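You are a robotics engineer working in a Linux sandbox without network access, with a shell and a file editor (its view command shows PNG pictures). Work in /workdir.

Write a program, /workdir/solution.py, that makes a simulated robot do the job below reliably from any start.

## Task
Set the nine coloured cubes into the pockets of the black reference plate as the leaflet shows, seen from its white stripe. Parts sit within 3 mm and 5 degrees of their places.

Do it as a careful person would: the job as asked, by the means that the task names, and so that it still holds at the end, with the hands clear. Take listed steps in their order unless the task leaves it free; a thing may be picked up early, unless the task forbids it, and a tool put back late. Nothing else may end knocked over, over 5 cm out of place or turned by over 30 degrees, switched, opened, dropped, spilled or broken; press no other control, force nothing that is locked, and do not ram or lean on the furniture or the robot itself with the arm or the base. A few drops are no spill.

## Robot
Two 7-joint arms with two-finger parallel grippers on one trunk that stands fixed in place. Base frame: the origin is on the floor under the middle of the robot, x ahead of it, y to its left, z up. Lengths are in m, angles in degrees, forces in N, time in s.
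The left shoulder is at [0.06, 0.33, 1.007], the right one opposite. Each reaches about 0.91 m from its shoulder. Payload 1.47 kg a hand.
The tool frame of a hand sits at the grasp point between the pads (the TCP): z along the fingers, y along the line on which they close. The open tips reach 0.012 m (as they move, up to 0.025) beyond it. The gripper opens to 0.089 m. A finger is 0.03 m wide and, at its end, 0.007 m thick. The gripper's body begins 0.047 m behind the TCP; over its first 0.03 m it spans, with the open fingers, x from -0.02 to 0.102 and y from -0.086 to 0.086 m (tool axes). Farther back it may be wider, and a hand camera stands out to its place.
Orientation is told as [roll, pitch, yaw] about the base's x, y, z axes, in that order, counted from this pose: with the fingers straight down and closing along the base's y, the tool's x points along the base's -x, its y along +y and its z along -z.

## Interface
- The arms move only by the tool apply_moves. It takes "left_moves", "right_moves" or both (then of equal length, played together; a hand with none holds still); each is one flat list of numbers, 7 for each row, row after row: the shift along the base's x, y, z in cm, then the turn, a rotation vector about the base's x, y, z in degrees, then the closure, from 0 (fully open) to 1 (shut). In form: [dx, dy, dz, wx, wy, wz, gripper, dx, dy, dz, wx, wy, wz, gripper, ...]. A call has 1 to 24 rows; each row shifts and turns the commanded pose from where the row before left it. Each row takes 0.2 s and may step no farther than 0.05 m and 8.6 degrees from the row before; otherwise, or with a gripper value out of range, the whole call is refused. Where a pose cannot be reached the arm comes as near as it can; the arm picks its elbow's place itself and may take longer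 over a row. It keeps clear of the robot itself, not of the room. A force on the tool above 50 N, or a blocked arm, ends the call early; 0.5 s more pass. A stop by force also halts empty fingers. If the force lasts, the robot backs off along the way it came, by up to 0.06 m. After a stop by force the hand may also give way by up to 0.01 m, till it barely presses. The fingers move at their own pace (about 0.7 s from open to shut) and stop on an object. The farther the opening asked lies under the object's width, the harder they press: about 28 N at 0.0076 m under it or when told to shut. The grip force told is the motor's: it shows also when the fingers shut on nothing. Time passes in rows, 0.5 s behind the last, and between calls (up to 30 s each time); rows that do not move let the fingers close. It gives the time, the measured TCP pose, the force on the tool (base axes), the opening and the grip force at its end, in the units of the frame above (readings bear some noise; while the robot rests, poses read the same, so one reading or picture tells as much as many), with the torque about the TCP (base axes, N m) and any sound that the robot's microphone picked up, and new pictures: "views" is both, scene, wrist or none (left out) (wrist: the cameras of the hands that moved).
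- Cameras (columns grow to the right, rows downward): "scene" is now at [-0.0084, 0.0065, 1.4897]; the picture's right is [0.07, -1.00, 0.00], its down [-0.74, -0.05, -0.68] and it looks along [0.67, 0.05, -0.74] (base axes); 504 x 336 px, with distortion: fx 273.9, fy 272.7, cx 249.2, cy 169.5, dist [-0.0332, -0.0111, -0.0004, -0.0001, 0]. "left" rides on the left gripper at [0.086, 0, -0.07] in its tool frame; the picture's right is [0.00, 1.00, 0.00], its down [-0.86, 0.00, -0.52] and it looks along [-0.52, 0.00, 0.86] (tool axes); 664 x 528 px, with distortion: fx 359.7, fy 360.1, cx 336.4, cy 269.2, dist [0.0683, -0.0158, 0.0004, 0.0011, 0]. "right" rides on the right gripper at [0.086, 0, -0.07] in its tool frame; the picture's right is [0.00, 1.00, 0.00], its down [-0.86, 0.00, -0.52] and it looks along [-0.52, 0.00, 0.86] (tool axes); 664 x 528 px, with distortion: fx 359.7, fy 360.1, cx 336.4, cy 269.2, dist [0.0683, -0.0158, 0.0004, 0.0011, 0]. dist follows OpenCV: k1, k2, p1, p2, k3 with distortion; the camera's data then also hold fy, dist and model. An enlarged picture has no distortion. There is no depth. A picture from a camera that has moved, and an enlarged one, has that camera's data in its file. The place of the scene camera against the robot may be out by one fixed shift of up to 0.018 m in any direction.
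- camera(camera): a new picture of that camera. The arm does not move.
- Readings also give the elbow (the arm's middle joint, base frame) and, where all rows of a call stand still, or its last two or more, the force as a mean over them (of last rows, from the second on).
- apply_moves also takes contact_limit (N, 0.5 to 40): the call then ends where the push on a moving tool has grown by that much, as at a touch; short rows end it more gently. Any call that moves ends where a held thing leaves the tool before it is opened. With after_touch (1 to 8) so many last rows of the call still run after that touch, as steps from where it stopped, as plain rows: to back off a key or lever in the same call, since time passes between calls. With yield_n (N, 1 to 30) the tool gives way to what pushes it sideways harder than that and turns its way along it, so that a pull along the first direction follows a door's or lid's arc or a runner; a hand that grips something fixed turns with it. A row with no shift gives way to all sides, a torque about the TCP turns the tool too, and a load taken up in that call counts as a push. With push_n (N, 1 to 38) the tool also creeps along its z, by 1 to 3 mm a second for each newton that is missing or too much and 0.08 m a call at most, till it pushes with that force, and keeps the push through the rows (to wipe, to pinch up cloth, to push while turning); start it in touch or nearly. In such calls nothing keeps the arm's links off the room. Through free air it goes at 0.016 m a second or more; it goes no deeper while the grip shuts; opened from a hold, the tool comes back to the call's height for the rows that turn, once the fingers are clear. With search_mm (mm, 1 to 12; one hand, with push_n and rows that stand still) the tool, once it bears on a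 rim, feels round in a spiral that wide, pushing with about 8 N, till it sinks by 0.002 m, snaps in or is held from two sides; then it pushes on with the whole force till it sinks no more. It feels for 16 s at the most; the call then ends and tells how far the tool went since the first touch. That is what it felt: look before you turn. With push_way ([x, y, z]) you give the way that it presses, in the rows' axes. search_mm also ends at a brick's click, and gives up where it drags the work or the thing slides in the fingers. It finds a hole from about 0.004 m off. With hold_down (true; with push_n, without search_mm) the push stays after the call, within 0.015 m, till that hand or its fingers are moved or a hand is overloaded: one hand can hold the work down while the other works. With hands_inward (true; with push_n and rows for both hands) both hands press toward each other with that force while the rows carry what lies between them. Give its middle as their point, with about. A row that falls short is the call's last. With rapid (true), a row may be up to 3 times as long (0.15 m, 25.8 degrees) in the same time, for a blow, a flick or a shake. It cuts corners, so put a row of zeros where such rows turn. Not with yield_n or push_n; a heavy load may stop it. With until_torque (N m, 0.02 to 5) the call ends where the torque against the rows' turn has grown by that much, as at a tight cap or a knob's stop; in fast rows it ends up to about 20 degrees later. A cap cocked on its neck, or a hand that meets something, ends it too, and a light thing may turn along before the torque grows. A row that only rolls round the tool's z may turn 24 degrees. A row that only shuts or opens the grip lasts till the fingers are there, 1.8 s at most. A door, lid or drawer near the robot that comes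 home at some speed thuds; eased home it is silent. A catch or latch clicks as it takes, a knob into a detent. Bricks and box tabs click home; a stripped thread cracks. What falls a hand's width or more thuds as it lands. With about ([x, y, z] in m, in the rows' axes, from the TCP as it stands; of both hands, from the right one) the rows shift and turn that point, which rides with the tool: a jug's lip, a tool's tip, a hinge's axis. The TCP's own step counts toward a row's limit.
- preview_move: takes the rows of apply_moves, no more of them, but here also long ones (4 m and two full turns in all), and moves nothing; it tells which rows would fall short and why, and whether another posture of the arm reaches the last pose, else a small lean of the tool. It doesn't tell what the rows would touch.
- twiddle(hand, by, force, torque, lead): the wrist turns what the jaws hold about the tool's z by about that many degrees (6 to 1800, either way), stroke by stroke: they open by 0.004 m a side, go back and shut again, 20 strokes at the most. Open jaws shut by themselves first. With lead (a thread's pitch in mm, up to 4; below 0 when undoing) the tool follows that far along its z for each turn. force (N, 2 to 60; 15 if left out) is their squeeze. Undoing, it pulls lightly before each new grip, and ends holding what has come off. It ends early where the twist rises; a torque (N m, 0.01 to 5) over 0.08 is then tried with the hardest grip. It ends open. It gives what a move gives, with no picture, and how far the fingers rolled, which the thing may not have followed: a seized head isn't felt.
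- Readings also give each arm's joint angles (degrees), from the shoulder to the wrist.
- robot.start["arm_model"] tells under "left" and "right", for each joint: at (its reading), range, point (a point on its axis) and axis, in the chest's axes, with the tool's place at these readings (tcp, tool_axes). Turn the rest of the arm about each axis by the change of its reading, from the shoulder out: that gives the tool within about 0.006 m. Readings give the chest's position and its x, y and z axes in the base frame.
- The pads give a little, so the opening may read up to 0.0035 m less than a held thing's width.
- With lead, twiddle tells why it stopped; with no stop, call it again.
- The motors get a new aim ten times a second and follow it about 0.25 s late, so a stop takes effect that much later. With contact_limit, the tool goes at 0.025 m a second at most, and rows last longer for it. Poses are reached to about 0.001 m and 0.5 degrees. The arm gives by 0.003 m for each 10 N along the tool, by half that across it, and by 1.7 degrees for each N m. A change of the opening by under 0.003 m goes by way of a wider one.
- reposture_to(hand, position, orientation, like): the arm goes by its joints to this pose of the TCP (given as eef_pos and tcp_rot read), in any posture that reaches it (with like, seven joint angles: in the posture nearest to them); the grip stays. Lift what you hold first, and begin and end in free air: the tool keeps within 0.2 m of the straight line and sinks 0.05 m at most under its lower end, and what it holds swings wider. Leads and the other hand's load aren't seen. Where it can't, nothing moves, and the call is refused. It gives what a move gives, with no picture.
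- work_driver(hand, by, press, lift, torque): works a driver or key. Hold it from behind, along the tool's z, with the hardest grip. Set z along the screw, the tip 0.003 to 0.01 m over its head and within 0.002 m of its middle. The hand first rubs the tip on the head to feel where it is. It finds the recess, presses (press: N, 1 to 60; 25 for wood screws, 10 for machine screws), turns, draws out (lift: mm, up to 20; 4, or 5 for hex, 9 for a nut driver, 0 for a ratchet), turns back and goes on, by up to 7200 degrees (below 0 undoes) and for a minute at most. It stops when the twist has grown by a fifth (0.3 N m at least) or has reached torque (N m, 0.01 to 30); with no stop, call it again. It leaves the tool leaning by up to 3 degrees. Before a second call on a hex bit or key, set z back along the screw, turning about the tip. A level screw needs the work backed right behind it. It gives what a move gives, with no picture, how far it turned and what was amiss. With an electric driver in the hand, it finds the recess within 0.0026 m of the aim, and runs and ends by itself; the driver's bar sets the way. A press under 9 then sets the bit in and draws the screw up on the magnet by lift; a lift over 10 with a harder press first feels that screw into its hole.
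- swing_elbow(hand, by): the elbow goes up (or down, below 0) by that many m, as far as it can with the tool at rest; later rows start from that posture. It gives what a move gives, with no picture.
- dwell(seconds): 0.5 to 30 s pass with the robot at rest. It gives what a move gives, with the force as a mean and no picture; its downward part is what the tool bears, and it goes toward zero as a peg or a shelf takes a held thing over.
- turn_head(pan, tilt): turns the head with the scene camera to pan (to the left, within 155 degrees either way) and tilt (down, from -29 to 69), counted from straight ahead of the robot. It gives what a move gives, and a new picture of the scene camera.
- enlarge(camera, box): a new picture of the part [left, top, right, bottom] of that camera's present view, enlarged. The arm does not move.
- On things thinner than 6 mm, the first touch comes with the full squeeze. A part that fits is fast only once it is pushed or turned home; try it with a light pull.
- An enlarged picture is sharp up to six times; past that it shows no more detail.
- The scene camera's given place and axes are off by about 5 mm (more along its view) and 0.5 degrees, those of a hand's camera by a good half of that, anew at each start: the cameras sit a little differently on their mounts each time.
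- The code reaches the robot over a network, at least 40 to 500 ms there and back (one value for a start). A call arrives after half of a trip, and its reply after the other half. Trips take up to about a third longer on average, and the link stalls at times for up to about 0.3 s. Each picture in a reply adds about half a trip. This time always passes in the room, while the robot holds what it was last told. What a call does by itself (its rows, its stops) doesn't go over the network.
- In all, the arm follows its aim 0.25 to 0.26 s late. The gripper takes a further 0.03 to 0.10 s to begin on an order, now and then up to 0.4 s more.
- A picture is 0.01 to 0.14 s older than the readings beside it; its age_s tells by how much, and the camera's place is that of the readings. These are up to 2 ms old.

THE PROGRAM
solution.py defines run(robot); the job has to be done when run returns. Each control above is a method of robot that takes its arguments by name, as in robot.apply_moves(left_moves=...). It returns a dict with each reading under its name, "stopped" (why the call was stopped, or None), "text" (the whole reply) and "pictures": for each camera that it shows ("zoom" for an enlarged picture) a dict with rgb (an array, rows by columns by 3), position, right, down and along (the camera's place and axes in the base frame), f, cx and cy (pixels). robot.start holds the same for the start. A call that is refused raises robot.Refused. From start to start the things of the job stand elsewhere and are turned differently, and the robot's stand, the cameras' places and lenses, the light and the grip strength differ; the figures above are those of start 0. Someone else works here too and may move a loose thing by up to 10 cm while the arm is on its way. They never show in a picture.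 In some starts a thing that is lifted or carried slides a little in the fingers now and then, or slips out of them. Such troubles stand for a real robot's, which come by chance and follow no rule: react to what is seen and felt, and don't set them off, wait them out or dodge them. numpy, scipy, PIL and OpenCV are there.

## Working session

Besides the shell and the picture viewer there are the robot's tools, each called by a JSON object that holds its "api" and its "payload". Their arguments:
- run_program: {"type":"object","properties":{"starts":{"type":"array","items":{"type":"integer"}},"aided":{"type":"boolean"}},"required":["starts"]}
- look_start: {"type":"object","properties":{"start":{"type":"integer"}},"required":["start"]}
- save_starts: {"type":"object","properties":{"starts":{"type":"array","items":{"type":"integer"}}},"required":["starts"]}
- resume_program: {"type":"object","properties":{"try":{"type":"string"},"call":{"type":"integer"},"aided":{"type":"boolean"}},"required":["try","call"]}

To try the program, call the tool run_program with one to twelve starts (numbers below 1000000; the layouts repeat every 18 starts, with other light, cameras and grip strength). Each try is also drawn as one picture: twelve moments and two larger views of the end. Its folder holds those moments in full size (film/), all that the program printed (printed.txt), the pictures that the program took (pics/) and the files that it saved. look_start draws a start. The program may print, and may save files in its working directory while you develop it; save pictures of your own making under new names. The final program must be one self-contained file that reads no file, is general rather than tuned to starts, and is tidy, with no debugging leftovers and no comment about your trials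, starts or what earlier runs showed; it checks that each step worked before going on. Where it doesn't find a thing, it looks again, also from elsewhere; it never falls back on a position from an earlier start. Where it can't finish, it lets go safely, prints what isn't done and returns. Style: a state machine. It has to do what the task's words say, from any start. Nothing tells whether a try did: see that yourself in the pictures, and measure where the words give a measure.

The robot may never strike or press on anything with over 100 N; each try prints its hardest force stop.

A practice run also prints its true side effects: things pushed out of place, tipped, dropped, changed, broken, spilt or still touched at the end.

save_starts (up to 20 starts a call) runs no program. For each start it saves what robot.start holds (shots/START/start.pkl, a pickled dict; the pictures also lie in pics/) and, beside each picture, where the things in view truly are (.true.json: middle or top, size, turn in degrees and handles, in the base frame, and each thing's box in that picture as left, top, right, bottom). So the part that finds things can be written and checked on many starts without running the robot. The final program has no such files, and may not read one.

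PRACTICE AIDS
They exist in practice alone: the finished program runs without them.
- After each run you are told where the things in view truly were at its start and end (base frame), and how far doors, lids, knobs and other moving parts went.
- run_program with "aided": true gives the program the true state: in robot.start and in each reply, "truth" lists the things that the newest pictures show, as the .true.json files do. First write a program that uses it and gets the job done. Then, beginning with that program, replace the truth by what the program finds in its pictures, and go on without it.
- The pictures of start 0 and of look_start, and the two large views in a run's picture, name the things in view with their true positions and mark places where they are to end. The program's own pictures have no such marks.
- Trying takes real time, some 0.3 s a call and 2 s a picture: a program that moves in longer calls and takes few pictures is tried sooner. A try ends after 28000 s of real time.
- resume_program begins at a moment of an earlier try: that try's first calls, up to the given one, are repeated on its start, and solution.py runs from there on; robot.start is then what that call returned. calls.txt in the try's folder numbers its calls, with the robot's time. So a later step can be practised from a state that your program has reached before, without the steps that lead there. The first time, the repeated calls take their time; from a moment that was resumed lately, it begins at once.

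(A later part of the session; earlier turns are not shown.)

```bash
cd /workdir && sed -n 40,811p dev/p1_vision.py | head -c 29000
```

```text
    "red": (0.67, 0.16, 1.0), "orange": (0.60, 0.30, 1.2), "yellow": (0.50, 0.43, 1.2),
    "green": (0.18, 0.57, 0.7), "blue": (0.15, 0.26, 0.85), "purple": (0.37, 0.17, 0.85),
    "pink": (0.44, 0.25, 1.2), "brown": (0.48, 0.31, 0.55), "white": (0.345, 0.333, 1.2),
}
SHARES = {name: np.array([r, g, 1 - r - g], np.float32) for name, (r, g, _) in COLOURS.items()}
GAMMA = 1.7                         # edges are unbiased in light, not in picture values

UP = np.array([0.0, 0.0, 1.0])
SIGNS = np.array(list(itertools.product((-1.0, 1.0), repeat=3)))


# ------------------------------------------------------------------ geometry

def rotation_matrix(vector):
    return cv2.Rodrigues(np.radians(np.asarray(vector, float)))[0]


def rotation_vector(matrix):
    return Rotation.from_matrix(matrix).as_rotvec(degrees=True)


def turn(axis, degrees):
    return rotation_matrix([degrees * (name == axis) for name in "xyz"])


def wrap(angle, period=360.0):
    return (angle + period / 2) % period - period / 2


def unit(vectors):
    return vectors / np.maximum(np.linalg.norm(vectors, axis=-1, keepdims=True), 1e-12)


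def level_distance(a, b):
    return np.linalg.norm(np.asarray(a)[..., :2] - np.asarray(b)[..., :2], axis=-1)


class Pose:
    def __init__(self, p=(0.0, 0.0, 0.0), axes=None):
        self.p = np.array(p, float)
        self.axes = np.eye(3) if axes is None else np.array(axes, float)

    def __matmul__(self, other):
        return Pose(self.place(other.p), self.axes @ other.axes)

    def inverse(self):
        return Pose(-self.p @ self.axes, self.axes.T)

    def place(self, local):
        return np.asarray(local) @ self.axes.T + self.p

    def local(self, points):
        return (np.asarray(points) - self.p) @ self.axes

    def shifted(self, shift):
        return Pose(self.p + shift, self.axes)

    def raised(self, height):
        return self.shifted(UP * height)

    def levelled(self):
        return Pose(self.p, turn("z", self.yaw))

    def stood_up(self):
        """The same cube, with its most upright axis named z."""
        first = int(np.argmax(np.abs(self.axes[2])))
        z = self.axes[:, first] * np.sign(self.axes[2, first])
        y = min((self.axes[:, k] for k in range(3) if k != first), key=lambda a: abs(a[2]))
        return Pose(self.p, np.column_stack([np.cross(y, z), y, z]))

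    @property
    def yaw(self):
        return np.degrees(np.arctan2(-self.axes[0, 1], self.axes[1, 1]))

    @property
    def tilt(self):
        return np.degrees(np.arccos(min(1.0, abs(self.axes[2, 2]))))


def angle_between(a, b):
    return np.linalg.norm(rotation_vector(a.axes @ b.axes.T))


def box_distance(pose, half, points):
    over = np.abs(pose.local(points)) - half
    return np.linalg.norm(np.maximum(over, 0), axis=-1) + np.minimum(over.max(axis=-1), 0)


def box_corners(low, high):
    return np.where(SIGNS < 0, low, high)


def cube_corners(cube):
    return cube.place(SIGNS * CUBE / 2)


def seat(plate, pocket):
    """The pose of a cube that sits in a pocket (row from the far side, column from the left)."""
    row, column = pocket
    return plate @ Pose([(column - 1) * POCKET_PITCH, (1 - row) * POCKET_PITCH + POCKET_SHIFT,
                         CUBE / 2 - POCKET_DEPTH])


def sits_at(cube, place, tolerance):
    return (np.linalg.norm(cube.p - place.p) < tolerance and cube.tilt < 4
            and abs(wrap(cube.yaw - place.yaw, 90)) < 4)


def beyond_plate(plate, points):
    """How far points lie outside the plate, seen from above."""
    return (np.abs(plate.local(points)[..., :2]) - PLATE_HALF).max(axis=-1)


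def beyond_foot(sheet, points):
    """How far points lie behind the line on which the leaflet stands, and how far beside it."""
    local = sheet.levelled().local(points)
    return local[..., 1], np.abs(local[..., 0]) - SHEET_SIZE[0] / 2


def before_sheet(sheet, points, margin):
    """Which points lie on the open part of the bench, before the leaflet or beside it."""
    behind, beside = beyond_foot(sheet, points)
    return behind < np.where(beside > margin, 0.08, -margin)


def fingertip(width):
    """How far the fingers reach beyond the TCP at an opening."""
    return 0.025 - 3.2 * max(0.0, width - 0.026) ** 2


def finger_solids(width):
    """Convex solids in the tool frame that enclose the fingers and their links."""
    tip, inner = fingertip(width), width / 2
    pad = box_corners([-0.012, inner - 0.001, tip - 0.038], [0.012, inner + 0.009, tip + 0.002])
    joint = box_corners([-0.014, inner, tip - 0.050], [0.014, inner + 0.021, tip - 0.036])
    shank = box_corners([-0.012, inner, tip - 0.020], [0.012, inner + 0.013, tip - 0.015])
    knuckle = box_corners([-0.019, inner - 0.004, -0.065], [0.019, inner + 0.044, -0.050])
    solids = [pad, np.vstack([shank, joint]), np.vstack([joint, knuckle])]
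    return solids + [solid * (1, -1, 1) for solid in solids]


# ------------------------------------------------------------------ pictures

class View:
    """A picture with its camera; correction moves the camera from its given place to its true one."""

    def __init__(self, picture, correction):
        self.rgb = np.asarray(picture["rgb"], np.float32)
        left, _, right = np.linalg.svd(np.array([picture[k] for k in ("right", "down", "along")]).T)
        self.pose = correction @ Pose(picture["position"], left @ right)
        self.focal = np.array([picture["f"], picture.get("fy", picture["f"])])
        self.centre = np.array([picture["cx"], picture["cy"]])
        self.lens = np.array(picture.get("dist", np.zeros(5)), float)
        self.size = np.array(self.rgb.shape[1::-1])
        self.open = np.ones(self.rgb.shape[:2], np.float32)
        self._contrasts, self._matches, self._evidence = {}, {}, {}

    def project(self, points):
        local = self.pose.local(points)
        depth = np.maximum(local[..., 2], 1e-3)
        x, y = local[..., 0] / depth, local[..., 1] / depth
        k1, k2, p1, p2, k3 = self.lens
        r = np.minimum(x * x + y * y, 1.8)
        gain = 1 + r * (k1 + r * (k2 + r * k3)) + 2 * np.clip(p1 * y + p2 * x, -0.01, 0.01)
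        return np.stack([x * gain + p2 * r, y * gain + p1 * r], axis=-1) * self.focal + self.centre

    def at_height(self, pixels, height):
        """Where the rays through pixels meet a level plane."""
        plain = (np.asarray(pixels, float).reshape(-1, 1, 2) - self.centre) / self.focal
        plain = cv2.undistortPoints(plain, np.eye(3), self.lens).reshape(-1, 2)
        rays = np.column_stack([plain, np.ones(len(plain))]) @ self.pose.axes.T
        return self.pose.p + rays * ((height - self.pose.p[2]) / rays[:, 2:])

    @staticmethod
    def sample(image, pixels):
        if pixels.size == 0:
            return np.zeros(pixels.shape[:-1] + image.shape[2:], np.float32)
        pixels = np.clip(pixels, -9999, 9999).astype(np.float32)
        return cv2.remap(image, pixels[..., 0], pixels[..., 1], cv2.INTER_LINEAR)

    def pixel_size(self, point):
        return self.pose.local(point)[2] / self.focal[0]

    def covering(self, solids):
        """A mask of the picture's open parts, less those behind some convex solids."""
        mask = self.open.copy()
        for corners in solids:
            pixels = np.clip(self.project(corners), -9999, 9999)
            cv2.fillConvexPoly(mask, cv2.convexHull(np.rint(pixels).astype(np.int32)), 0.0)
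        return mask

    @cached_property
    def smooth(self):
        return cv2.GaussianBlur(self.rgb, (0, 0), 0.8)

    @cached_property
    def white(self):
        """The colour of the bench top."""
        pixels = self.smooth[::4, ::4].reshape(-1, 3)
        most, least = pixels.max(axis=1), pixels.min(axis=1)
        pale = (least > 0.55 * most) & (most > 0.6 * np.percentile(most, 90))
        bluish = pale & (pixels[:, 2] > 1.12 * pixels[:, 0]) & (most < 250)
        cast = np.median(pixels[bluish], axis=0) if bluish.mean() > 0.03 else np.array([0.85, 1, 1.08])
        level = np.median(pixels[pale, 1]) if pale.any() else 200.0
        return (cast / cast[1] * level).astype(np.float32)

    @cached_property
    def balanced(self):
        return (self.smooth + 1) / self.white

    @cached_property
    def warmth(self):
        return np.log(self.balanced[..., 0] / self.balanced[..., 2])

    @cached_property
    def darkness(self):
        """0 on the bench top, 1 at a third of its brightness."""
        return np.maximum(-np.log(self.balanced.max(axis=2)) / np.log(3.0), 0).astype(np.float32)

    @cached_property
    def colourless(self):
        """A mask of the picture's parts that are clear of the coloured cubes."""
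        most, least = self.balanced.max(axis=2), self.balanced.min(axis=2)
        coloured = cv2.morphologyEx(np.uint8((most - least > 0.12) & (least < 0.68 * most)), cv2.MORPH_OPEN,
                                    np.ones((3, 3)))
        return 1 - cv2.dilate(coloured, np.ones((3, 3))).astype(np.float32)

    def contrasts(self, gamma):
        """Channels in which a step of hue counts for more than one of shade."""
        if gamma not in self._contrasts:
            red, green, blue = np.moveaxis(cv2.GaussianBlur((self.rgb / self.white) ** gamma, (0, 0), 0.8), -1, 0)
            self._contrasts[gamma] = np.dstack([red - blue, green - (red + blue) / 2, (red + green + blue) / 12])
        return self._contrasts[gamma]

    @cached_property
    def _colour_distances(self):
        return colour_distances(self.balanced)

    def match(self, colour):
        """High where the picture has a cube's colour; white is told from the bench by its warmth."""
        if colour not in self._matches:
            index = list(COLOURS).index(colour)
            own = self._colour_distances[index]
            other = np.delete(self._colour_distances, index, axis=0).min(axis=0)
            value = np.clip(0.5 + (other - own) / 0.05, 0, 1) * np.clip((0.15 - own) / 0.04, 0, 1)
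            value *= np.clip((self.balanced.max(axis=2) / COLOURS[colour][2] - 0.22) / 0.12, 0, 1)
            if colour == "white":
                value *= np.clip(0.4 + self.warmth / 0.18, 0.1, 1.4)
            self._matches[colour] = value.astype(np.float32)
        return self._matches[colour]

    def evidence(self, colour):
        """Like match, but it takes in the faces that a sheen or a shadow has washed out."""
        if colour == "white":
            return self.match(colour)
        if colour not in self._evidence:
            tint, wanted = shares(self.balanced) - 1 / 3, SHARES[colour] - 1 / 3
            value = (np.clip((unit(tint) @ unit(wanted) - 0.88) / 0.05, 0, 1)
                     * np.clip((tint @ wanted / (wanted @ wanted) - 0.2) / 0.15, 0, 1)
                     * np.clip((self.balanced.max(axis=2) / COLOURS[colour][2] - 0.17) / 0.1, 0, 1))
            self._evidence[colour] = np.maximum(self.match(colour), 0.65 * value).astype(np.float32)
        return self._evidence[colour]


def shares(colours):
    return colours / colours.sum(axis=-1, keepdims=True)


def colour_distances(balanced):
    seen = shares(balanced)
    return np.stack([np.linalg.norm(seen - wanted, axis=-1) for wanted in SHARES.values()])


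class Map:
    """A grid of points on a level plane, for looking at pictures from above."""

    def __init__(self, low, high, height, step):
        self.step = step
        x, y = np.meshgrid(np.arange(low[0], high[0], step), np.arange(low[1], high[1], step))
        self.points = np.stack([x, y, np.full_like(x, height)], axis=-1)

    def peaks(self, response, least, spacing, count):
        size = int(spacing / self.step) | 1
        tops = (response >= cv2.dilate(response, np.ones((size, size)))) & (response > least)
        found = []
        for point in self.points[tops][np.argsort(-response[tops])]:
            if all(level_distance(point, other) > spacing / 2 for other in found):
                found.append(point)
            if len(found) == count:
                break
        return found


def bench_map(height, step):
    return Map((0.25, -0.70), (0.95, 0.70), height, step)


# ------------------------------------------------------------ fitting outlines

BORDER, RIDGE, FAINT = range(3)     # an edge lies round a thing, or within it, or may not show at all


def edge_samples(start, end, away, eye, count, rounding=0.0, kind=BORDER):
    """Rows of a point on an edge, the way across it as the eye sees it, and its kind."""
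    points = start + np.linspace(0, 1, count + 2)[1:-1, None] * (end - start)
    across = unit(np.cross(end - start, start - eye))
    across = across * np.sign(across @ away)
    return np.hstack([points + rounding * across, np.tile([*across, kind], (count, 1))])


def box_outline(low, high, rounding, eye, spacing, least_facing=0.0):
    """The silhouette of a box; edges of faces that are seen too much edge-on are left out."""
    low, high = np.array(low) + rounding, np.array(high) - rounding
    bounds = {-1: low, 1: high}
    samples = []
    for along, a, b in ((0, 1, 2), (1, 0, 2), (2, 0, 1)):
        for sign_a, sign_b in itertools.product((-1, 1), repeat=2):
            start, away = low.copy(), np.zeros(3)
            start[a], start[b] = bounds[sign_a][a], bounds[sign_b][b]
            away[a], away[b] = sign_a, sign_b
            facing = (away * unit(eye - start))[[a, b]]
            if facing.min() < 0 and facing.max() > least_facing:
                end = start.copy()
                end[along] = high[along]
                count = max(2, int((high[along] - low[along]) / spacing))
                samples.append(edge_samples(start, end, away, eye, count, rounding))
    return np.vstack(samples) if samples else np.zeros((0, 7))


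def rectangle_outline(x0, x1, y0, y1, z, eye, spacing, outward=1):
    corners = np.array([[x0, y0, z], [x1, y0, z], [x1, y1, z], [x0, y1, z]])
    return np.vstack([
        edge_samples(a, b, np.cross(b - a, UP) * outward, eye, max(4, int(np.linalg.norm(b - a) / spacing)))
        for a, b in zip(corners, np.roll(corners, -1, axis=0))])


def cube_outline(eye):
    return box_outline([-CUBE / 2] * 3, [CUBE / 2] * 3, CUBE_ROUNDING, eye, 0.0028)


def seated_outline(eye):
    samples = cube_outline(eye)
    return samples[samples[:, 2] > POCKET_DEPTH - CUBE / 2 + 0.001]


def held_outline(eye):
    """What the pads leave clear of a cube whose x faces the camera, and the ridge that shows its swing."""
    samples = cube_outline(eye)
    clear = (np.abs(samples[:, 1]) < 0.0128) | (samples[:, 0] > 0.0122)
    ends = np.array([(CUBE / 2 - 0.0003, y, -CUBE / 2) for y in (-0.012, 0.012)])
    samples = np.vstack([samples[clear], edge_samples(*ends, UP, eye, 8)])
    samples[:, 6] = RIDGE
    return samples


def behind_seated(points, eye, pockets):
    """Which points of the plate the cubes in some pockets hide."""
    heights = np.linspace(0.001, CUBE - POCKET_DEPTH + 0.001, 7)[:, None, None]
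    rays = points + (eye - points) * (heights - points[:, 2:]) / (eye[2] - points[:, 2:])
    hidden = np.zeros(len(points), bool)
    for pocket in pockets:
        hidden |= np.abs(rays - seat(Pose(), pocket).p)[..., :2].max(axis=2).min(axis=0) < CUBE / 2 + 0.001
    return hidden


def plate_outline(filled, eye):
    """The plate with the tops of its cubes; from close by its foot is lost in shadow, but the pockets' rims show."""
    x, y = PLATE_HALF
    parts = [box_outline([-x, -y, -PLATE_HEIGHT], [x, y, 0], 0.0004, eye, 0.005, 0.3),
             rectangle_outline(*STRIPE, STRIPE_RISE, eye, 0.005, outward=-1)]
    if np.linalg.norm(eye) < 0.4:
        parts[0] = parts[0][parts[0][:, 2] > -0.001]
        for pocket, away in itertools.product(POCKETS, np.array([(1, 0, 0), (-1, 0, 0), (0, 1, 0), (0, -1, 0)])):
            middle = seat(Pose(), pocket).p * (1, 1, 0) + away * POCKET_WIDTH / 2
            if (eye - middle) @ away > 0:
                half = np.cross(UP, away) * POCKET_WIDTH / 2
                parts.append(edge_samples(middle - half, middle + half, away, eye, 4, kind=FAINT))
    samples = np.vstack(parts)
    beside_stripe = (samples[:, 1] < STRIPE[2] + 0.0005) & (samples[:, 2] > -0.001) & (eye[1] > -y)
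    samples[beside_stripe, 6] = FAINT
    parts = [samples[~behind_seated(samples[:, :3], eye, filled)]]
    for pocket in filled:
        middle = seat(Pose(), pocket).p
        rim = box_outline(middle - CUBE / 2, middle + CUBE / 2, CUBE_ROUNDING, eye, 0.008)
        rim = rim[rim[:, 2] > middle[2] + CUBE / 2 - 2 * CUBE_ROUNDING]
        parts.append(rim * (1, 1, 1, -1, -1, -1, 0) + (0, 0, 0, 0, 0, 0, FAINT))
    return np.vstack(parts)


def sheet_outline(eye):
    width, height = SHEET_SIZE
    return rectangle_outline(-width / 2, width / 2, 0, height, 0, eye, 0.015)


@dataclass
class Fit:
    pose: Pose
    support: float      # share of the visible outline that lies on edges
    seen: float         # share of the outline that is visible

    @property
    def merit(self):
        return self.support * min(1.0, 0.35 + self.seen)


def edge_offsets(view, evidence, mask, points, across, ridges, reach, fine, gamma):
    """How far along `across` the nearest fitting edge lies; also which points are visible."""
    pixel = view.pixel_size(points.mean(axis=0))
    step = max(pixel / 2, reach / 10)
    half = int(np.ceil(reach / step)) + 4
    offsets = np.arange(-half, half + 1) * step
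    pixels = view.project(points[:, None] + across[:, None] * offsets[:, None])
    visible = view.sample(mask, pixels)[:, half - 4:half + 5].min(axis=1) > 0.9
    profile, contrasts = view.sample(evidence, pixels), view.sample(view.contrasts(gamma), pixels)
    inner, outer = profile[:, :-8], profile[:, 8:]
    within = np.minimum(inner, outer) > 0.6
    glare = view.sample(view.smooth, pixels)[:, 8:].min(axis=2) > 235
    fits = np.where(ridges[:, None], within, (inner - outer > 0.22) | (within & glare))
    strength = np.where(ridges[:, None] | fine, np.linalg.norm(contrasts[:, 2:-6] - contrasts[:, 6:-2], axis=2),
                        (profile[:, 2:-6] - profile[:, 6:-2]) * (1 - 0.4 * (offsets[4:-4] / reach) ** 2))
    rows = np.arange(len(points))
    best = np.argmax(strength * fits, axis=1)
    inside = (best > 0) & (best < strength.shape[1] - 1)
    best = np.clip(best, 1, strength.shape[1] - 2)
    before, at, after = (strength[rows, best + k] for k in (-1, 0, 1))
    found = visible & inside & fits[rows, best] & (at >= before) & (at >= after)
    fraction = 0.5 * (before - after) / np.minimum(before - 2 * at + after, -1e-6)
    return offsets[4:-4][best] + np.clip(fraction, -1, 1) * step, found, visible


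def fit_outline(view, evidence, outline, start, slack, reaches, mask=None, frame=None):
    """Moves a model from `start` till its outline lies on the picture's edges.

    slack tells how freely it may shift and turn along the axes of `frame`, and
    reaches how far edges are sought in each round.
    """
    mask = view.open if mask is None else mask
    frame = np.eye(3) if frame is None else frame
    stiffness = np.diag(1 / np.square(slack))
    pixel = view.pixel_size(start.p)
    tolerance = max(0.9 * pixel, 0.0005)
    pose, support, seen = start, 0.0, 0.0
    rounds = [(r, False, 1.0) for r in reaches] + [(2.5 * tolerance, True, g) for g in (1.0, 1.0, GAMMA)]
    for reach, fine, gamma in rounds:
        samples = outline(pose.local(view.pose.p))
        if len(samples) < 8 or view.pose.local(pose.p)[2] < 0.04:
            return Fit(start, 0.0, 0.0)
        points, across = pose.place(samples[:, :3]), samples[:, 3:6] @ pose.axes.T
        ridges, sure = samples[:, 6] == RIDGE, samples[:, 6] != FAINT
        offsets, found, visible = edge_offsets(view, evidence, mask, points, across, ridges, reach, fine, gamma)
        if found.sum() < 8:
            return Fit(start, 0.0, visible.mean())
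        levers = np.radians(np.cross(points - pose.p, across))
        jacobian, offsets = np.hstack([across @ frame, levers @ frame])[found], offsets[found]
        drift = np.concatenate([(pose.p - start.p) @ frame, rotation_vector(pose.axes @ start.axes.T) @ frame])
        scale = tolerance / 2 if fine else max(reach / 4, tolerance)
        change = np.zeros(6)
        for widen in (3, 2, 1, 1):
            weights = 2 / (1 + ((offsets - jacobian @ change) / (scale * widen)) ** 2) ** 2 / scale ** 2
            change = np.linalg.solve(jacobian.T @ (jacobian * weights[:, None]) + stiffness,
                                     jacobian.T @ (offsets * weights) - stiffness @ drift)
        pose = Pose(pose.p + frame @ change[:3], rotation_matrix(frame @ change[3:]) @ pose.axes)
        if fine:
            on_edge = np.abs(offsets - jacobian @ change) < tolerance
            support = max(support, on_edge.sum() / max(np.sum(visible & sure) + np.sum(on_edge & ~sure[found]), 1))
            seen = visible[sure].mean()
    return Fit(pose, support, seen)


def best_of(fits):
    return max(fits, key=lambda fit: fit.merit, default=Fit(Pose(), 0.0, 0.0))


# Edges of a wide open finger as its hand's camera sees them: start, end and the way out.
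FINGER_EDGES = np.array([
    [(-0.0116, 0.0432, -0.021), (-0.0116, 0.0434, 0.009), (-1, -1, 0)],
    [(-0.0086, 0.0462, 0.0135), (0.0074, 0.0462, 0.0135), (0, -1, 1)],
    [(0.0104, 0.0485, 0.0158), (0.0104, 0.0530, 0.0158), (1, 0, 1)],
    [(0.0104, 0.0557, -0.001), (0.0104, 0.0557, 0.013), (1, 1, 0)]])


def fingers_outline(eye):
    return np.vstack([edge_samples(*(edge * (1, side, 1)), eye, count)
                      for side in (1, -1) for edge, count in zip(FINGER_EDGES, (12, 8, 4, 8))])


def find_mount(view, tool):
    """The correction, in the tool's frame, that puts the open fingers where the picture has them."""
    fit = fit_outline(view, np.minimum(view.darkness, 1), fingers_outline, tool,
                      [0.004, 0.004, 0.005, 0.25, 0.25, 0.25], [0.008, 0.005, 0.003, 0.0015], frame=tool.axes)
    return Fit(fit.pose.inverse() @ tool, fit.support, fit.seen)


# --------------------------------------------------------------- the leaflet

def find_sheet(view):
    """The pose of the leaflet: the largest patch of warm white paper."""
    paper = ((view.warmth > 0.09) & (view.balanced.min(axis=2) > 0.55)).astype(np.uint8)
    paper = cv2.morphologyEx(paper, cv2.MORPH_CLOSE, np.ones((3, 3)))
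    contours, _ = cv2.findContours(paper, cv2.RETR_EXTERNAL, cv2.CHAIN_APPROX_SIMPLE)
    fits = []
    for contour in sorted(contours, key=cv2.contourArea, reverse=True)[:3]:
        size = int(np.sqrt(cv2.contourArea(contour)) / 4) | 1
        if size < 9:
            continue
        filled = cv2.drawContours(np.zeros_like(paper), [contour], 0, 1, -1)
        filled = cv2.morphologyEx(filled, cv2.MORPH_CLOSE, np.ones((size // 3 | 1,) * 2))
        core = np.argwhere(cv2.morphologyEx(filled, cv2.MORPH_OPEN, np.ones((size, size))))[:, ::-1]
        if len(core) == 0:
            continue
        evidence = cv2.GaussianBlur(filled.astype(np.float32), (0, 0), 1.0)
        for down, up_sheet in ((2, 0.0), (-2, SHEET_SIZE[1])):
            corners = [core[np.argmax(core @ (side, down))] for side in (-1, 1)]
            rays = view.at_height(corners, view.pose.p[2] - 1) - view.pose.p
            left, right = view.pose.p + rays * SHEET_SIZE[0] / max(level_distance(*rays), 0.01)
            yaw = np.degrees(np.arctan2(right[1] - left[1], right[0] - left[0]))
            edge = Pose((left + right) / 2, turn("z", yaw) @ turn("x", 90 - SHEET_LEAN))
            fits.append(fit_outline(view, evidence, sheet_outline, edge @ Pose([0, -up_sheet, 0]),
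                                    [0.05, 0.05, 0.03, 1, 1, 10], [0.04, 0.025, 0.012, 0.006]))
    best = best_of(fits)
    return best.pose if best.merit > 0.5 else None


def read_pattern(view, sheet):
    """The colour of each pocket in the leaflet's view from above, or None."""
    step, (width, height) = 0.001, SHEET_SIZE
    x, y = np.meshgrid(np.arange(-width / 2, width / 2, step), np.arange(height, 0, -step))
    page = view.sample(view.balanced, view.project(sheet.place(np.stack([x, y, 0 * x], axis=-1))))
    page = np.maximum(page, 1e-3)
    ink = np.clip(2 - page.max(axis=2) / 0.3, 0, 1) * (page.min(axis=2) > 0.55 * page.max(axis=2))

    pitch = PANEL_PITCH / step
    u, v = np.meshgrid(np.arange(-2 * pitch, 2 * pitch), np.arange(-1.8 * pitch, 2.1 * pitch))
    u, v = u / pitch, v / pitch
    panel = (np.abs(u) < 1.58) & (v > -1.58) & (v < 1.84)
    squares = np.maximum(np.abs(u - np.clip(np.rint(u), -1, 1)), np.abs(v - np.clip(np.rint(v), -1, 1))) < 0.35
    stripe = (np.abs(u) < 1.29) & (v > 1.51) & (v < 1.80)
    template = (panel & ~squares & ~stripe).astype(np.float32)
    _, score, _, corner = cv2.minMaxLoc(cv2.matchTemplate(ink.astype(np.float32), template, cv2.TM_CCOEFF_NORMED))
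    if score < 0.5:
        return None

    swatches = []
    for row, column in POCKETS:
        i, j = int(corner[1] + (row + 0.8) * pitch), int(corner[0] + (column + 1) * pitch)
        swatches.append(np.median(page[i - 5:i + 6, j - 5:j + 6].reshape(-1, 3), axis=0))
    distances = colour_distances(np.array(swatches)).T
    places, colours = linear_sum_assignment(distances)
    if distances[places, colours].max() > 0.14:
        return None
    return {POCKETS[p]: list(COLOURS)[c] for p, c in zip(places, colours)}


# ----------------------------------------------------------------- the plate

def plate_zones(points):
    """Which points of the plate's top plane lie well within its frame, on its stripe, and just outside it."""
    x, y = points[..., 0], points[..., 1]
    outside = np.maximum(np.abs(x) - PLATE_HALF[0], np.abs(y) - PLATE_HALF[1])
    off_stripe = np.maximum(np.abs(x) - STRIPE[1], np.maximum(STRIPE[2] - y, y - STRIPE[3]))
    return (outside < -0.002) & (off_stripe > 0.002), off_stripe < -0.001, (outside > 0.004) & (outside < 0.016)


def plate_grid(step):
    reach = round(0.126 / step) * step
    return Map((-reach, -reach), (reach + step / 2, reach + step / 2), 0.0, step).points


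def plate_template(yaw, step):
    """Weights that reward a dark frame with a light stripe in light surroundings."""
    frame, stripe, around = plate_zones(plate_grid(step) @ turn("z", yaw))
    return (frame / frame.sum() - 0.6 * around / around.sum() - 0.4 * stripe / stripe.sum()).astype(np.float32)


def plate_likeness(view, plate, seated, mask):
    """For the top with its cubes, the stripe and the surroundings: the area in sight and the share that fits."""
    step = 0.003

    def sample(image, points):
        return view.sample(image, view.project(plate.place(points)[None]))[0]

    def dark(points, shift=(0, 0, 0)):
        return sample(view.darkness, points + shift) > 0.95

    grid = plate_grid(step).reshape(-1, 3)
    grid = grid[(sample(mask, grid) > 0.9) & ~behind_seated(grid, plate.local(view.pose.p), seated.values())]
    frame, stripe, around = (grid[zone] for zone in plate_zones(grid))
    top = [dark(frame)]
    for colour, pocket in seated.items():
        lid = seat(Pose(), pocket).place(Map((-0.012, -0.012), (0.013, 0.013), CUBE / 2, step).points.reshape(-1, 3))
        top.append(sample(view.evidence(colour), lid)[sample(mask, lid) > 0.9] > 0.3)
    between_letters = ~(dark(stripe) & dark(stripe, (0.001, 0, 0)) & dark(stripe, (-0.001, 0, 0)))
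    zones = np.concatenate(top), between_letters, ~(dark(around) & dark(around, -PLATE_HEIGHT * UP))
    return (np.array([len(zone) * step ** 2 for zone in zones]),
            np.array([(zone.sum() + 10) / (len(zone) + 10) for zone in zones]))


def find_plate(view, bench, height_slack, sheet, seated, yaws=range(0, 360, 6)):
    """The plate, anywhere before the leaflet, in a view that shows most of it."""
    top = bench_map(bench + PLATE_HEIGHT, 0.003)
    pixels, lids = view.project(top.points), view.project(top.points + UP * (CUBE - POCKET_DEPTH))
    dark = (np.minimum(view.sample(view.darkness, pixels), 1) - 0.5) * view.sample(view.open * view.colourless, pixels)
    patches = {pocket: cv2.blur(view.sample(view.match(colour), lids), (9, 9)) for colour, pocket in seated.items()}
    allowed = np.uint8(before_sheet(sheet, top.points, 0.04))
    guesses = []
    for yaw in yaws:
        response = cv2.filter2D(dark, -1, plate_template(yaw, top.step))
        for pocket, patch in patches.items():
            shift = np.rint(seat(Pose(axes=turn("z", yaw)), pocket).p / top.step).astype(int)
            response += 0.1 * np.roll(patch, (-shift[1], -shift[0]), axis=(0, 1))
        _, score, _, (j, i) = cv2.minMaxLoc(response, allowed)
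        guesses.append((score, Pose(top.points[i, j], turn("z", yaw))))
    fits = []
    for _, guess in sorted(guesses, key=lambda each: -each[0])[:12]:
        fit = fit_outline(view, view.darkness, partial(plate_outline, seated.values()), guess,
                          [0.02, 0.02, height_slack, 0.4, 0.4, 5.0], [0.012, 0.008, 0.004, 0.002])
        area, right = plate_likeness(view, fit.pose, seated, view.open)
        if fit.support > 0.7 and area[0] > 0.
```

```bash
cd /workdir && sed -n 655,811p dev/p1_vision.py; cat dev/p4_debug.py
```

```text
                          [0.02, 0.02, height_slack, 0.4, 0.4, 5.0], [0.012, 0.008, 0.004, 0.002])
        area, right = plate_likeness(view, fit.pose, seated, view.open)
        if fit.support > 0.7 and area[0] > 0.008 and right.min() > 0.75:
            fits.append(replace(fit, support=fit.support * right.prod() ** 2))
    return best_of(fits).pose if fits else None


def track_plate(view, plate, seated, loose):
    """The plate, if it is still within a few millimetres of where it was."""
    mask = view.covering(cube.place(SIGNS * (CUBE / 2 + 0.002)) for cube in loose)
    fit = best_of(fit_outline(view, view.darkness, partial(plate_outline, seated.values()), plate,
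                              [reach, reach, 0.0005, 0.2, 0.2, 300 * reach], [reach, reach / 2, 0.002], mask)
                  for reach in (0.003, 0.009))
    area, right = plate_likeness(view, fit.pose, seated, mask)
    return fit.pose if fit.support > 0.7 and area[0] > 0.002 and right.min() > 0.75 else None


# ----------------------------------------------------------------- the cubes

def cube_candidates(view, colours, bench, sheet):
    """For each colour, the places on the bench where a patch of it has about a cube's size."""
    top = bench_map(bench + CUBE / 2 + TRAY_FLOOR, 0.002)
    pixels = view.project(top.points)
    known = view.sample(view.open, pixels)
    allowed = (before_sheet(sheet, top.points, 0.0)
               & (level_distance(top.points, view.pose.p) < 2.2 * (view.pose.p[2] - bench)))

    def mean_within(value, width):
        size = (int(width / top.step) | 1,) * 2
        return cv2.blur(value, size) / np.maximum(cv2.blur(known, size), 0.5)

    candidates = {}
    for colour in colours:
        value = view.sample(view.match(colour), pixels) * known
        response = 0.5 * (mean_within(value, 0.024) + mean_within(value, 0.038)) - mean_within(value, 0.085)
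        candidates[colour] = top.peaks(response * allowed * known, 0.13, 0.03, 7 if colour == "white" else 3)
    return candidates


def fit_cube(view, colour, start, slack, reaches, outline=cube_outline):
    """An outline fit that counts only as far as the face toward the camera has the colour."""
    fit = fit_outline(view, view.evidence(colour), outline, start, slack, reaches)
    if fit.support > 0:
        facing = unit(fit.pose.local(view.pose.p))
        spread = np.array(list(itertools.product((-0.008, 0, 0.008), (-0.008, 0, 0.008), (0, 0.008))))
        pixels = view.project(fit.pose.place(spread + facing * 0.008)[None])
        weights = view.sample(view.open, pixels)
        purity = np.sum(view.sample(view.match(colour), pixels) * weights) / max(weights.sum(), 1.0)
        fit.support *= min(1.0, purity / 0.6)
    return fit


def fit_upright_cube(view, colour, point, bench, height_slack):
    """A cube that stands level somewhere on the ray through a point."""
    eye = view.pose.p
    slack = [0.02, 0.02, height_slack, 0.4, 0.4, 60]
    best = best_of([])
    for floor in (TRAY_FLOOR / 2, PLATE_HEIGHT, CUBE + PLATE_HEIGHT - POCKET_DEPTH):
        centre = eye + (point - eye) * (bench + floor + CUBE / 2 - eye[2]) / (point[2] - eye[2])
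        fit = best_of(fit_cube(view, colour, Pose(centre, turn("z", yaw)), slack, [0.009, 0.006, 0.004, 0.002])
                      for yaw in (0, 30, 60))
        if fit.merit > best.merit + 0.1:
            best = fit
        if best.merit > 0.85:
            break
    return best


def fit_tilted_cube(view, colour, centre, bench, plate):
    """A cube that has fallen and leans on something."""
    highest = 0.045 if beyond_plate(plate, centre) < 0.02 else 0.016
    slack = [0.01, 0.01, 0.01, 25, 25, 60]
    starts = (Pose(centre, turn("z", way) @ turn("x", 25) @ turn("z", spin))
              for way in range(0, 360, 45) for spin in (0, 45))
    fits = (fit_cube(view, colour, start, slack, [0.008, 0.005, 0.003, 0.002]) for start in starts)
    return best_of(fit for fit in fits if -0.004 < cube_corners(fit.pose)[:, 2].min() - bench < highest)


def fit_seated_cube(view, colour, place):
    """The cube in a pocket; no support if it does not sit right there."""
    fit = fit_cube(view, colour, place, [0.002, 0.002, 0.001, 1, 1, 2], [0.003], seated_outline)
    return fit if sits_at(fit.pose, place, 0.002 + view.pixel_size(place.p)) else Fit(place, 0.0, fit.seen)


def edge_maps(view):
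    """How surely a level edge, and an upright one, runs through each pixel."""
    shade = np.log(view.balanced + 0.15)
    maps = []
    for axis, blur in enumerate(((9, 1), (1, 7))):
        slope = np.linalg.norm(np.gradient(cv2.blur(shade, blur), axis=axis), axis=2)
        slope = slope - cv2.GaussianBlur(slope, (0, 0), 3) * 0.8
        maps.append(cv2.GaussianBlur(np.clip(slope / 0.012 - 0.2, 0, 1), (0, 0), 0.8))
    return maps


def fit_held_cube(view, tool, expected):
    """The cube between the pads, where it can only have slid and swung in their plane.

    It has edges along its outline and none across its faces, whatever lies behind it.
    """
    level, upright = edge_maps(view)
    slides = np.array(list(itertools.product(range(-24, 25), [0], range(-14, 35)))) * 0.0005
    span = np.linspace(-0.011, 0.011, 24)
    faces = np.array([(CUBE / 2, 0, along) for along in span] + [(along, 0, -CUBE / 2) for along in span[2:-2:2]])
    last_swing = rotation_vector(expected.axes)[1]

    def edges(image, points):
        return view.sample(image, view.project(points + (slides @ tool.axes.T)[:, None])).mean(axis=1)

    guesses = []
    for swing in (np.clip(last_swing, -25, 35), *range(-25, 36, 5)):
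        cube = tool @ Pose(expected.p * (1, 0, 1), turn("y", swing))
        outline = held_outline(cube.local(view.pose.p))
        points, sides = cube.place(outline[:, :3]), np.abs(outline[:, 4]) > 0.5
        score = (3 * edges(level, points[~sides]) + 2 * edges(upright, points[sides])
                 - 27 * edges(level, cube.place(faces))
                 - 60 * np.linalg.norm(slides, axis=1) - 0.3 * abs(swing - last_swing) ** 0.3)
        for _ in range(3):
            slide = slides[score.argmax()]
            guesses.append((score.max(), cube.shifted(tool.axes @ slide)))
            score[np.linalg.norm(slides - slide, axis=1) < 0.002] = -np.inf
    everywhere = np.ones_like(view.open)
    fits = [(score, fit_outline(view, everywhere, held_outline, start, [0.002, 0.0007, 0.002, 0.7, 3, 0.7], [],
                                mask=everywhere, frame=tool.axes))
            for score, start in sorted(guesses, key=lambda guess: -guess[0])[:8]]
    return max(fits, key=lambda each: each[0] + 5 * each[1].support)[1]


def find_cube(view, colour, points, bench, sheet, plate, height_slack, thorough):
    """The best fit near any of some points; a thorough look allows for a cube that lies tilted."""
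    best = best_of([])
    for point in points:
        fit = best_of([])
        if beyond_plate(plate, point) < 0:
            places = sorted((seat(plate, p) for p in POCKETS), key=lambda s: level_distance(s.p, point))
            fit = best_of(fit_seated_cube(view, colour, place) for place in places[:2])
        if fit.support < 0.7:
            fit = best_of([fit, fit_upright_cube(view, colour, point, bench, height_slack)])
        if thorough and fit.support < 0.85:
            tilted = fit_tilted_cube(view, colour, fit.pose.p if fit.support else point, bench, plate)
            fit = tilted if tilted.merit > fit.merit + 0.12 else fit
        if before_sheet(sheet, fit.pose.p, 0.006):
            best = best_of([best, fit])
        if best.merit > 0.85:
            break
    return replace(best, pose=best.pose.stood_up())


def flat_places(view, bench):
    """Points of the bench top or the tray floor, with the distance from each to the nearest edge."""
    top = bench_map(bench + TRAY_FLOOR / 2, 0.002)
    pixels = view.project(top.points)
    shade = cv2.GaussianBlur(np.log(np.maximum(view.sample(view.balanced, pixels), 0.02)), (0, 0), 1.0)
    slope = np.hypot(*np.gradient(shade, axis=(0, 1))).max(axis=2)
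    flat = (slope < 0.035) & (shade.min(axis=2) > np.log(0.4))
    room = cv2.distanceTransform(flat.astype(np.uint8), cv2.DIST_L2, 5) * top.step
    return top.points[::4, ::4].reshape(-1, 3), room[::4, ::4].ravel()


# ---- development log (not part of the final program)
import time as _time, pickle as _pickle
np.set_printoptions(precision=1, suppress=True, linewidth=220)
def _p(x): return 'None' if x is None else '(%.1f %.1f %.1f y%.1f t%.1f)' % (*(x.p*1000), x.yaw, x.tilt)
def _a(x): return None if x is None else (x.p.copy(), x.axes.copy())
_T = [0.0]; _calls = [0]; _state = ['']; _job = [None]; _meta = {'pics': [], 'moves': [], 'calls': []}; _out = []
_print = print
def print(*a, **k):
    _out.append(' '.join(str(x) for x in a))
def _wrap_state(name):
    f = getattr(Job, name)
    def g(self):
        t = _time.process_time(); _state[0] = name
        try: nxt = f(self)
        except Exception:
            import traceback; print('EXC', traceback.format_exc()); raise
        e = self.errand; w = self.world; o = ''
        if name == 'prepare': o = ' '.join('%s mount p %s r %s' % (a.name, np.array2string(a.mount.p*1000, precision=2), np.array2string(rotation_vector(a.mount.axes), precision=3)) for a in self.arms)
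        if name == 'read_leaflet' and w: o = _p(w.sheet) + ' ' + ' '.join(w.pockets)
        if name == 'measure_plate' and w: o = 'plate %s bench %.4f head %s sheet %s' % (_p(w.plate), w.bench, self.head.correction.p*1000, _p(w.sheet))
        if name == 'survey': o = ' '.join('%s(%.0f %.0f %.0f)' % (c[:2], *(x.p*1000)) + ('T%.0f' % x.tilt if x.tilt > 4 else '') for c, x in w.cubes.items() if c not in w.seated)
        if name in ('choose', 'divert') and e and nxt in (State.APPROACH, State.CARRY): o = '%s %s %s pick %s tw%.0f drop %s tw%.0f spot %s cost %.1f' % (e.colour, e.arm.name, (e.grip.lean, e.grip.offset, e.grip.opening), _p(e.pick), e.arm.twist(e.pick), _p(e.drop), e.arm.twist(e.drop), e.spot is not None, e.cost)
        if name == 'approach': o = '%s %s' % (_p(w.cubes.get(e.colour)), (e.grip.lean, e.grip.offset, e.grip.opening))
        if name == 'grasp': o = 'off %s w%.1f' % ((e.arm.tool.p-e.pick.p)*1000, e.arm.width*1000)
        if name in ('carry', 'align', 'insert', 'set_down') and e: o = 'held %s %s off %s' % (self.held.p*1000, rotation_vector(self.held.axes), (e.arm.tool.p-e.drop.p)*1000) + (' plate ' + _p(w.plate) if name == 'align' else '')
        print('[%d %.0fs %.1fc] %s>%s %s' % (_calls[0], _T[0], _time.process_time()-t, name, nxt.name, o))
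        return nxt
    setattr(Job, name, g)
for _s in State:
    if _s is not State.DONE: _wrap_state(_s.name.lower())
_read = Arm.read
def _logged_read(self, reply):
    _read(self, reply)
    if _meta['calls']: _meta['calls'][-1].update(hand=self.name, tool=_a(self.tool), width=self.width, force=reply.get(self.name + '_contact_force'), torque=reply.get(self.name + '_wrist_torque'), joints=reply.get(self.name + '_joint angles'))
Arm.read = _logged_read
_play = Arm.play
def _logged_play(self, poses, **k):
    start = self.tool; ok = _play(self, poses, **k)
    _meta['moves'].append(dict(call=_calls[0], state=_state[0], hand=self.name, start=_a(start), aim=_a(poses[-1]), tool=_a(self.tool), ok=ok, rows=len(poses), options=k, closure=self.closure))
    return ok
Arm.play = _logged_play
class _Spy:
    def __init__(s, r): s._r = r; s.start = r.start; s.Refused = r.Refused
    def __getattr__(s, n):
        def f(**k):
            r = getattr(s._r, n)(**k); _calls[0] += 1; _T[0] = r.get('t', _T[0])
            why = str(r.get('stopped') or '')
            _meta['calls'].append(dict(call=_calls[0], name=n, state=_state[0], t=_T[0], stopped=why, sound=[(x, v) for x, v in r.items() if 'sound' in x or 'heard' in x], text=r.get('text') if why else None))
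            if why or 'push_n' in k: print('   call', _calls[0], n, 'SEARCH' if 'search_mm' in k else 'PUSH' if 'push_n' in k else '', 'touch ' + why[8:18] if 'as much as was asked' in why else why[:170])
            if _meta['calls'][-1]['sound']: print('   call', _calls[0], _meta['calls'][-1]['sound'])
            if any('out of reach' in x for x in r): print('   call', _calls[0], [str(v)[:200] for x, v in r.items() if 'out of reach' in x])
            if n == 'dwell': print('   call', _calls[0], 'dwell')
            if n == 'preview_move' and any('fall short' in x for x in r): print('   preview', [str(v)[:200] for x, v in r.items() if 'fall short' in x])
            j = _job[0]; w = j.world
            for cam in r.get('pictures') or {}:
                arm = next((a for a in j.arms if a.name == cam), None)
                _meta['pics'].append(dict(call=_calls[0], cam=cam, state=_state[0], truth=r.get('truth'), head=_a(j.head.correction), held=_a(j.held),
                    tool=arm and _a(arm.tool), mount=arm and _a(arm.mount), width=arm and arm.width, holds=arm and arm.holds_cube,
                    colour=j.errand and j.errand.colour, lean=j.errand and j.errand.grip.lean, plate=w and _a(w.plate), sheet=w and _a(w.sheet), bench=w and w.bench,
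                    seated=w and set(w.seated), pockets=w and dict(w.pockets), cubes=w and {c: _a(x) for c, x in w.cubes.items()}))
            return r
        return f
def run(robot):
    _meta['start_truth'] = robot.start.get('truth')
    try:
        _job[0] = Job(_Spy(robot)); _job[0].run()
    finally:
        _pickle.dump(_meta, open('meta.pkl', 'wb')); open('log.txt', 'w').write('\n'.join(_out) + '\n')
        notes = [x for x in _out if not x.startswith(('[', '   call'))]
        _print(' | '.join(dict.fromkeys(x[:90] for x in notes))[:900], '| setbacks', _job[0].setbacks, 'searches', sum('SEARCH' in x and 'call' in x for x in _out))
```

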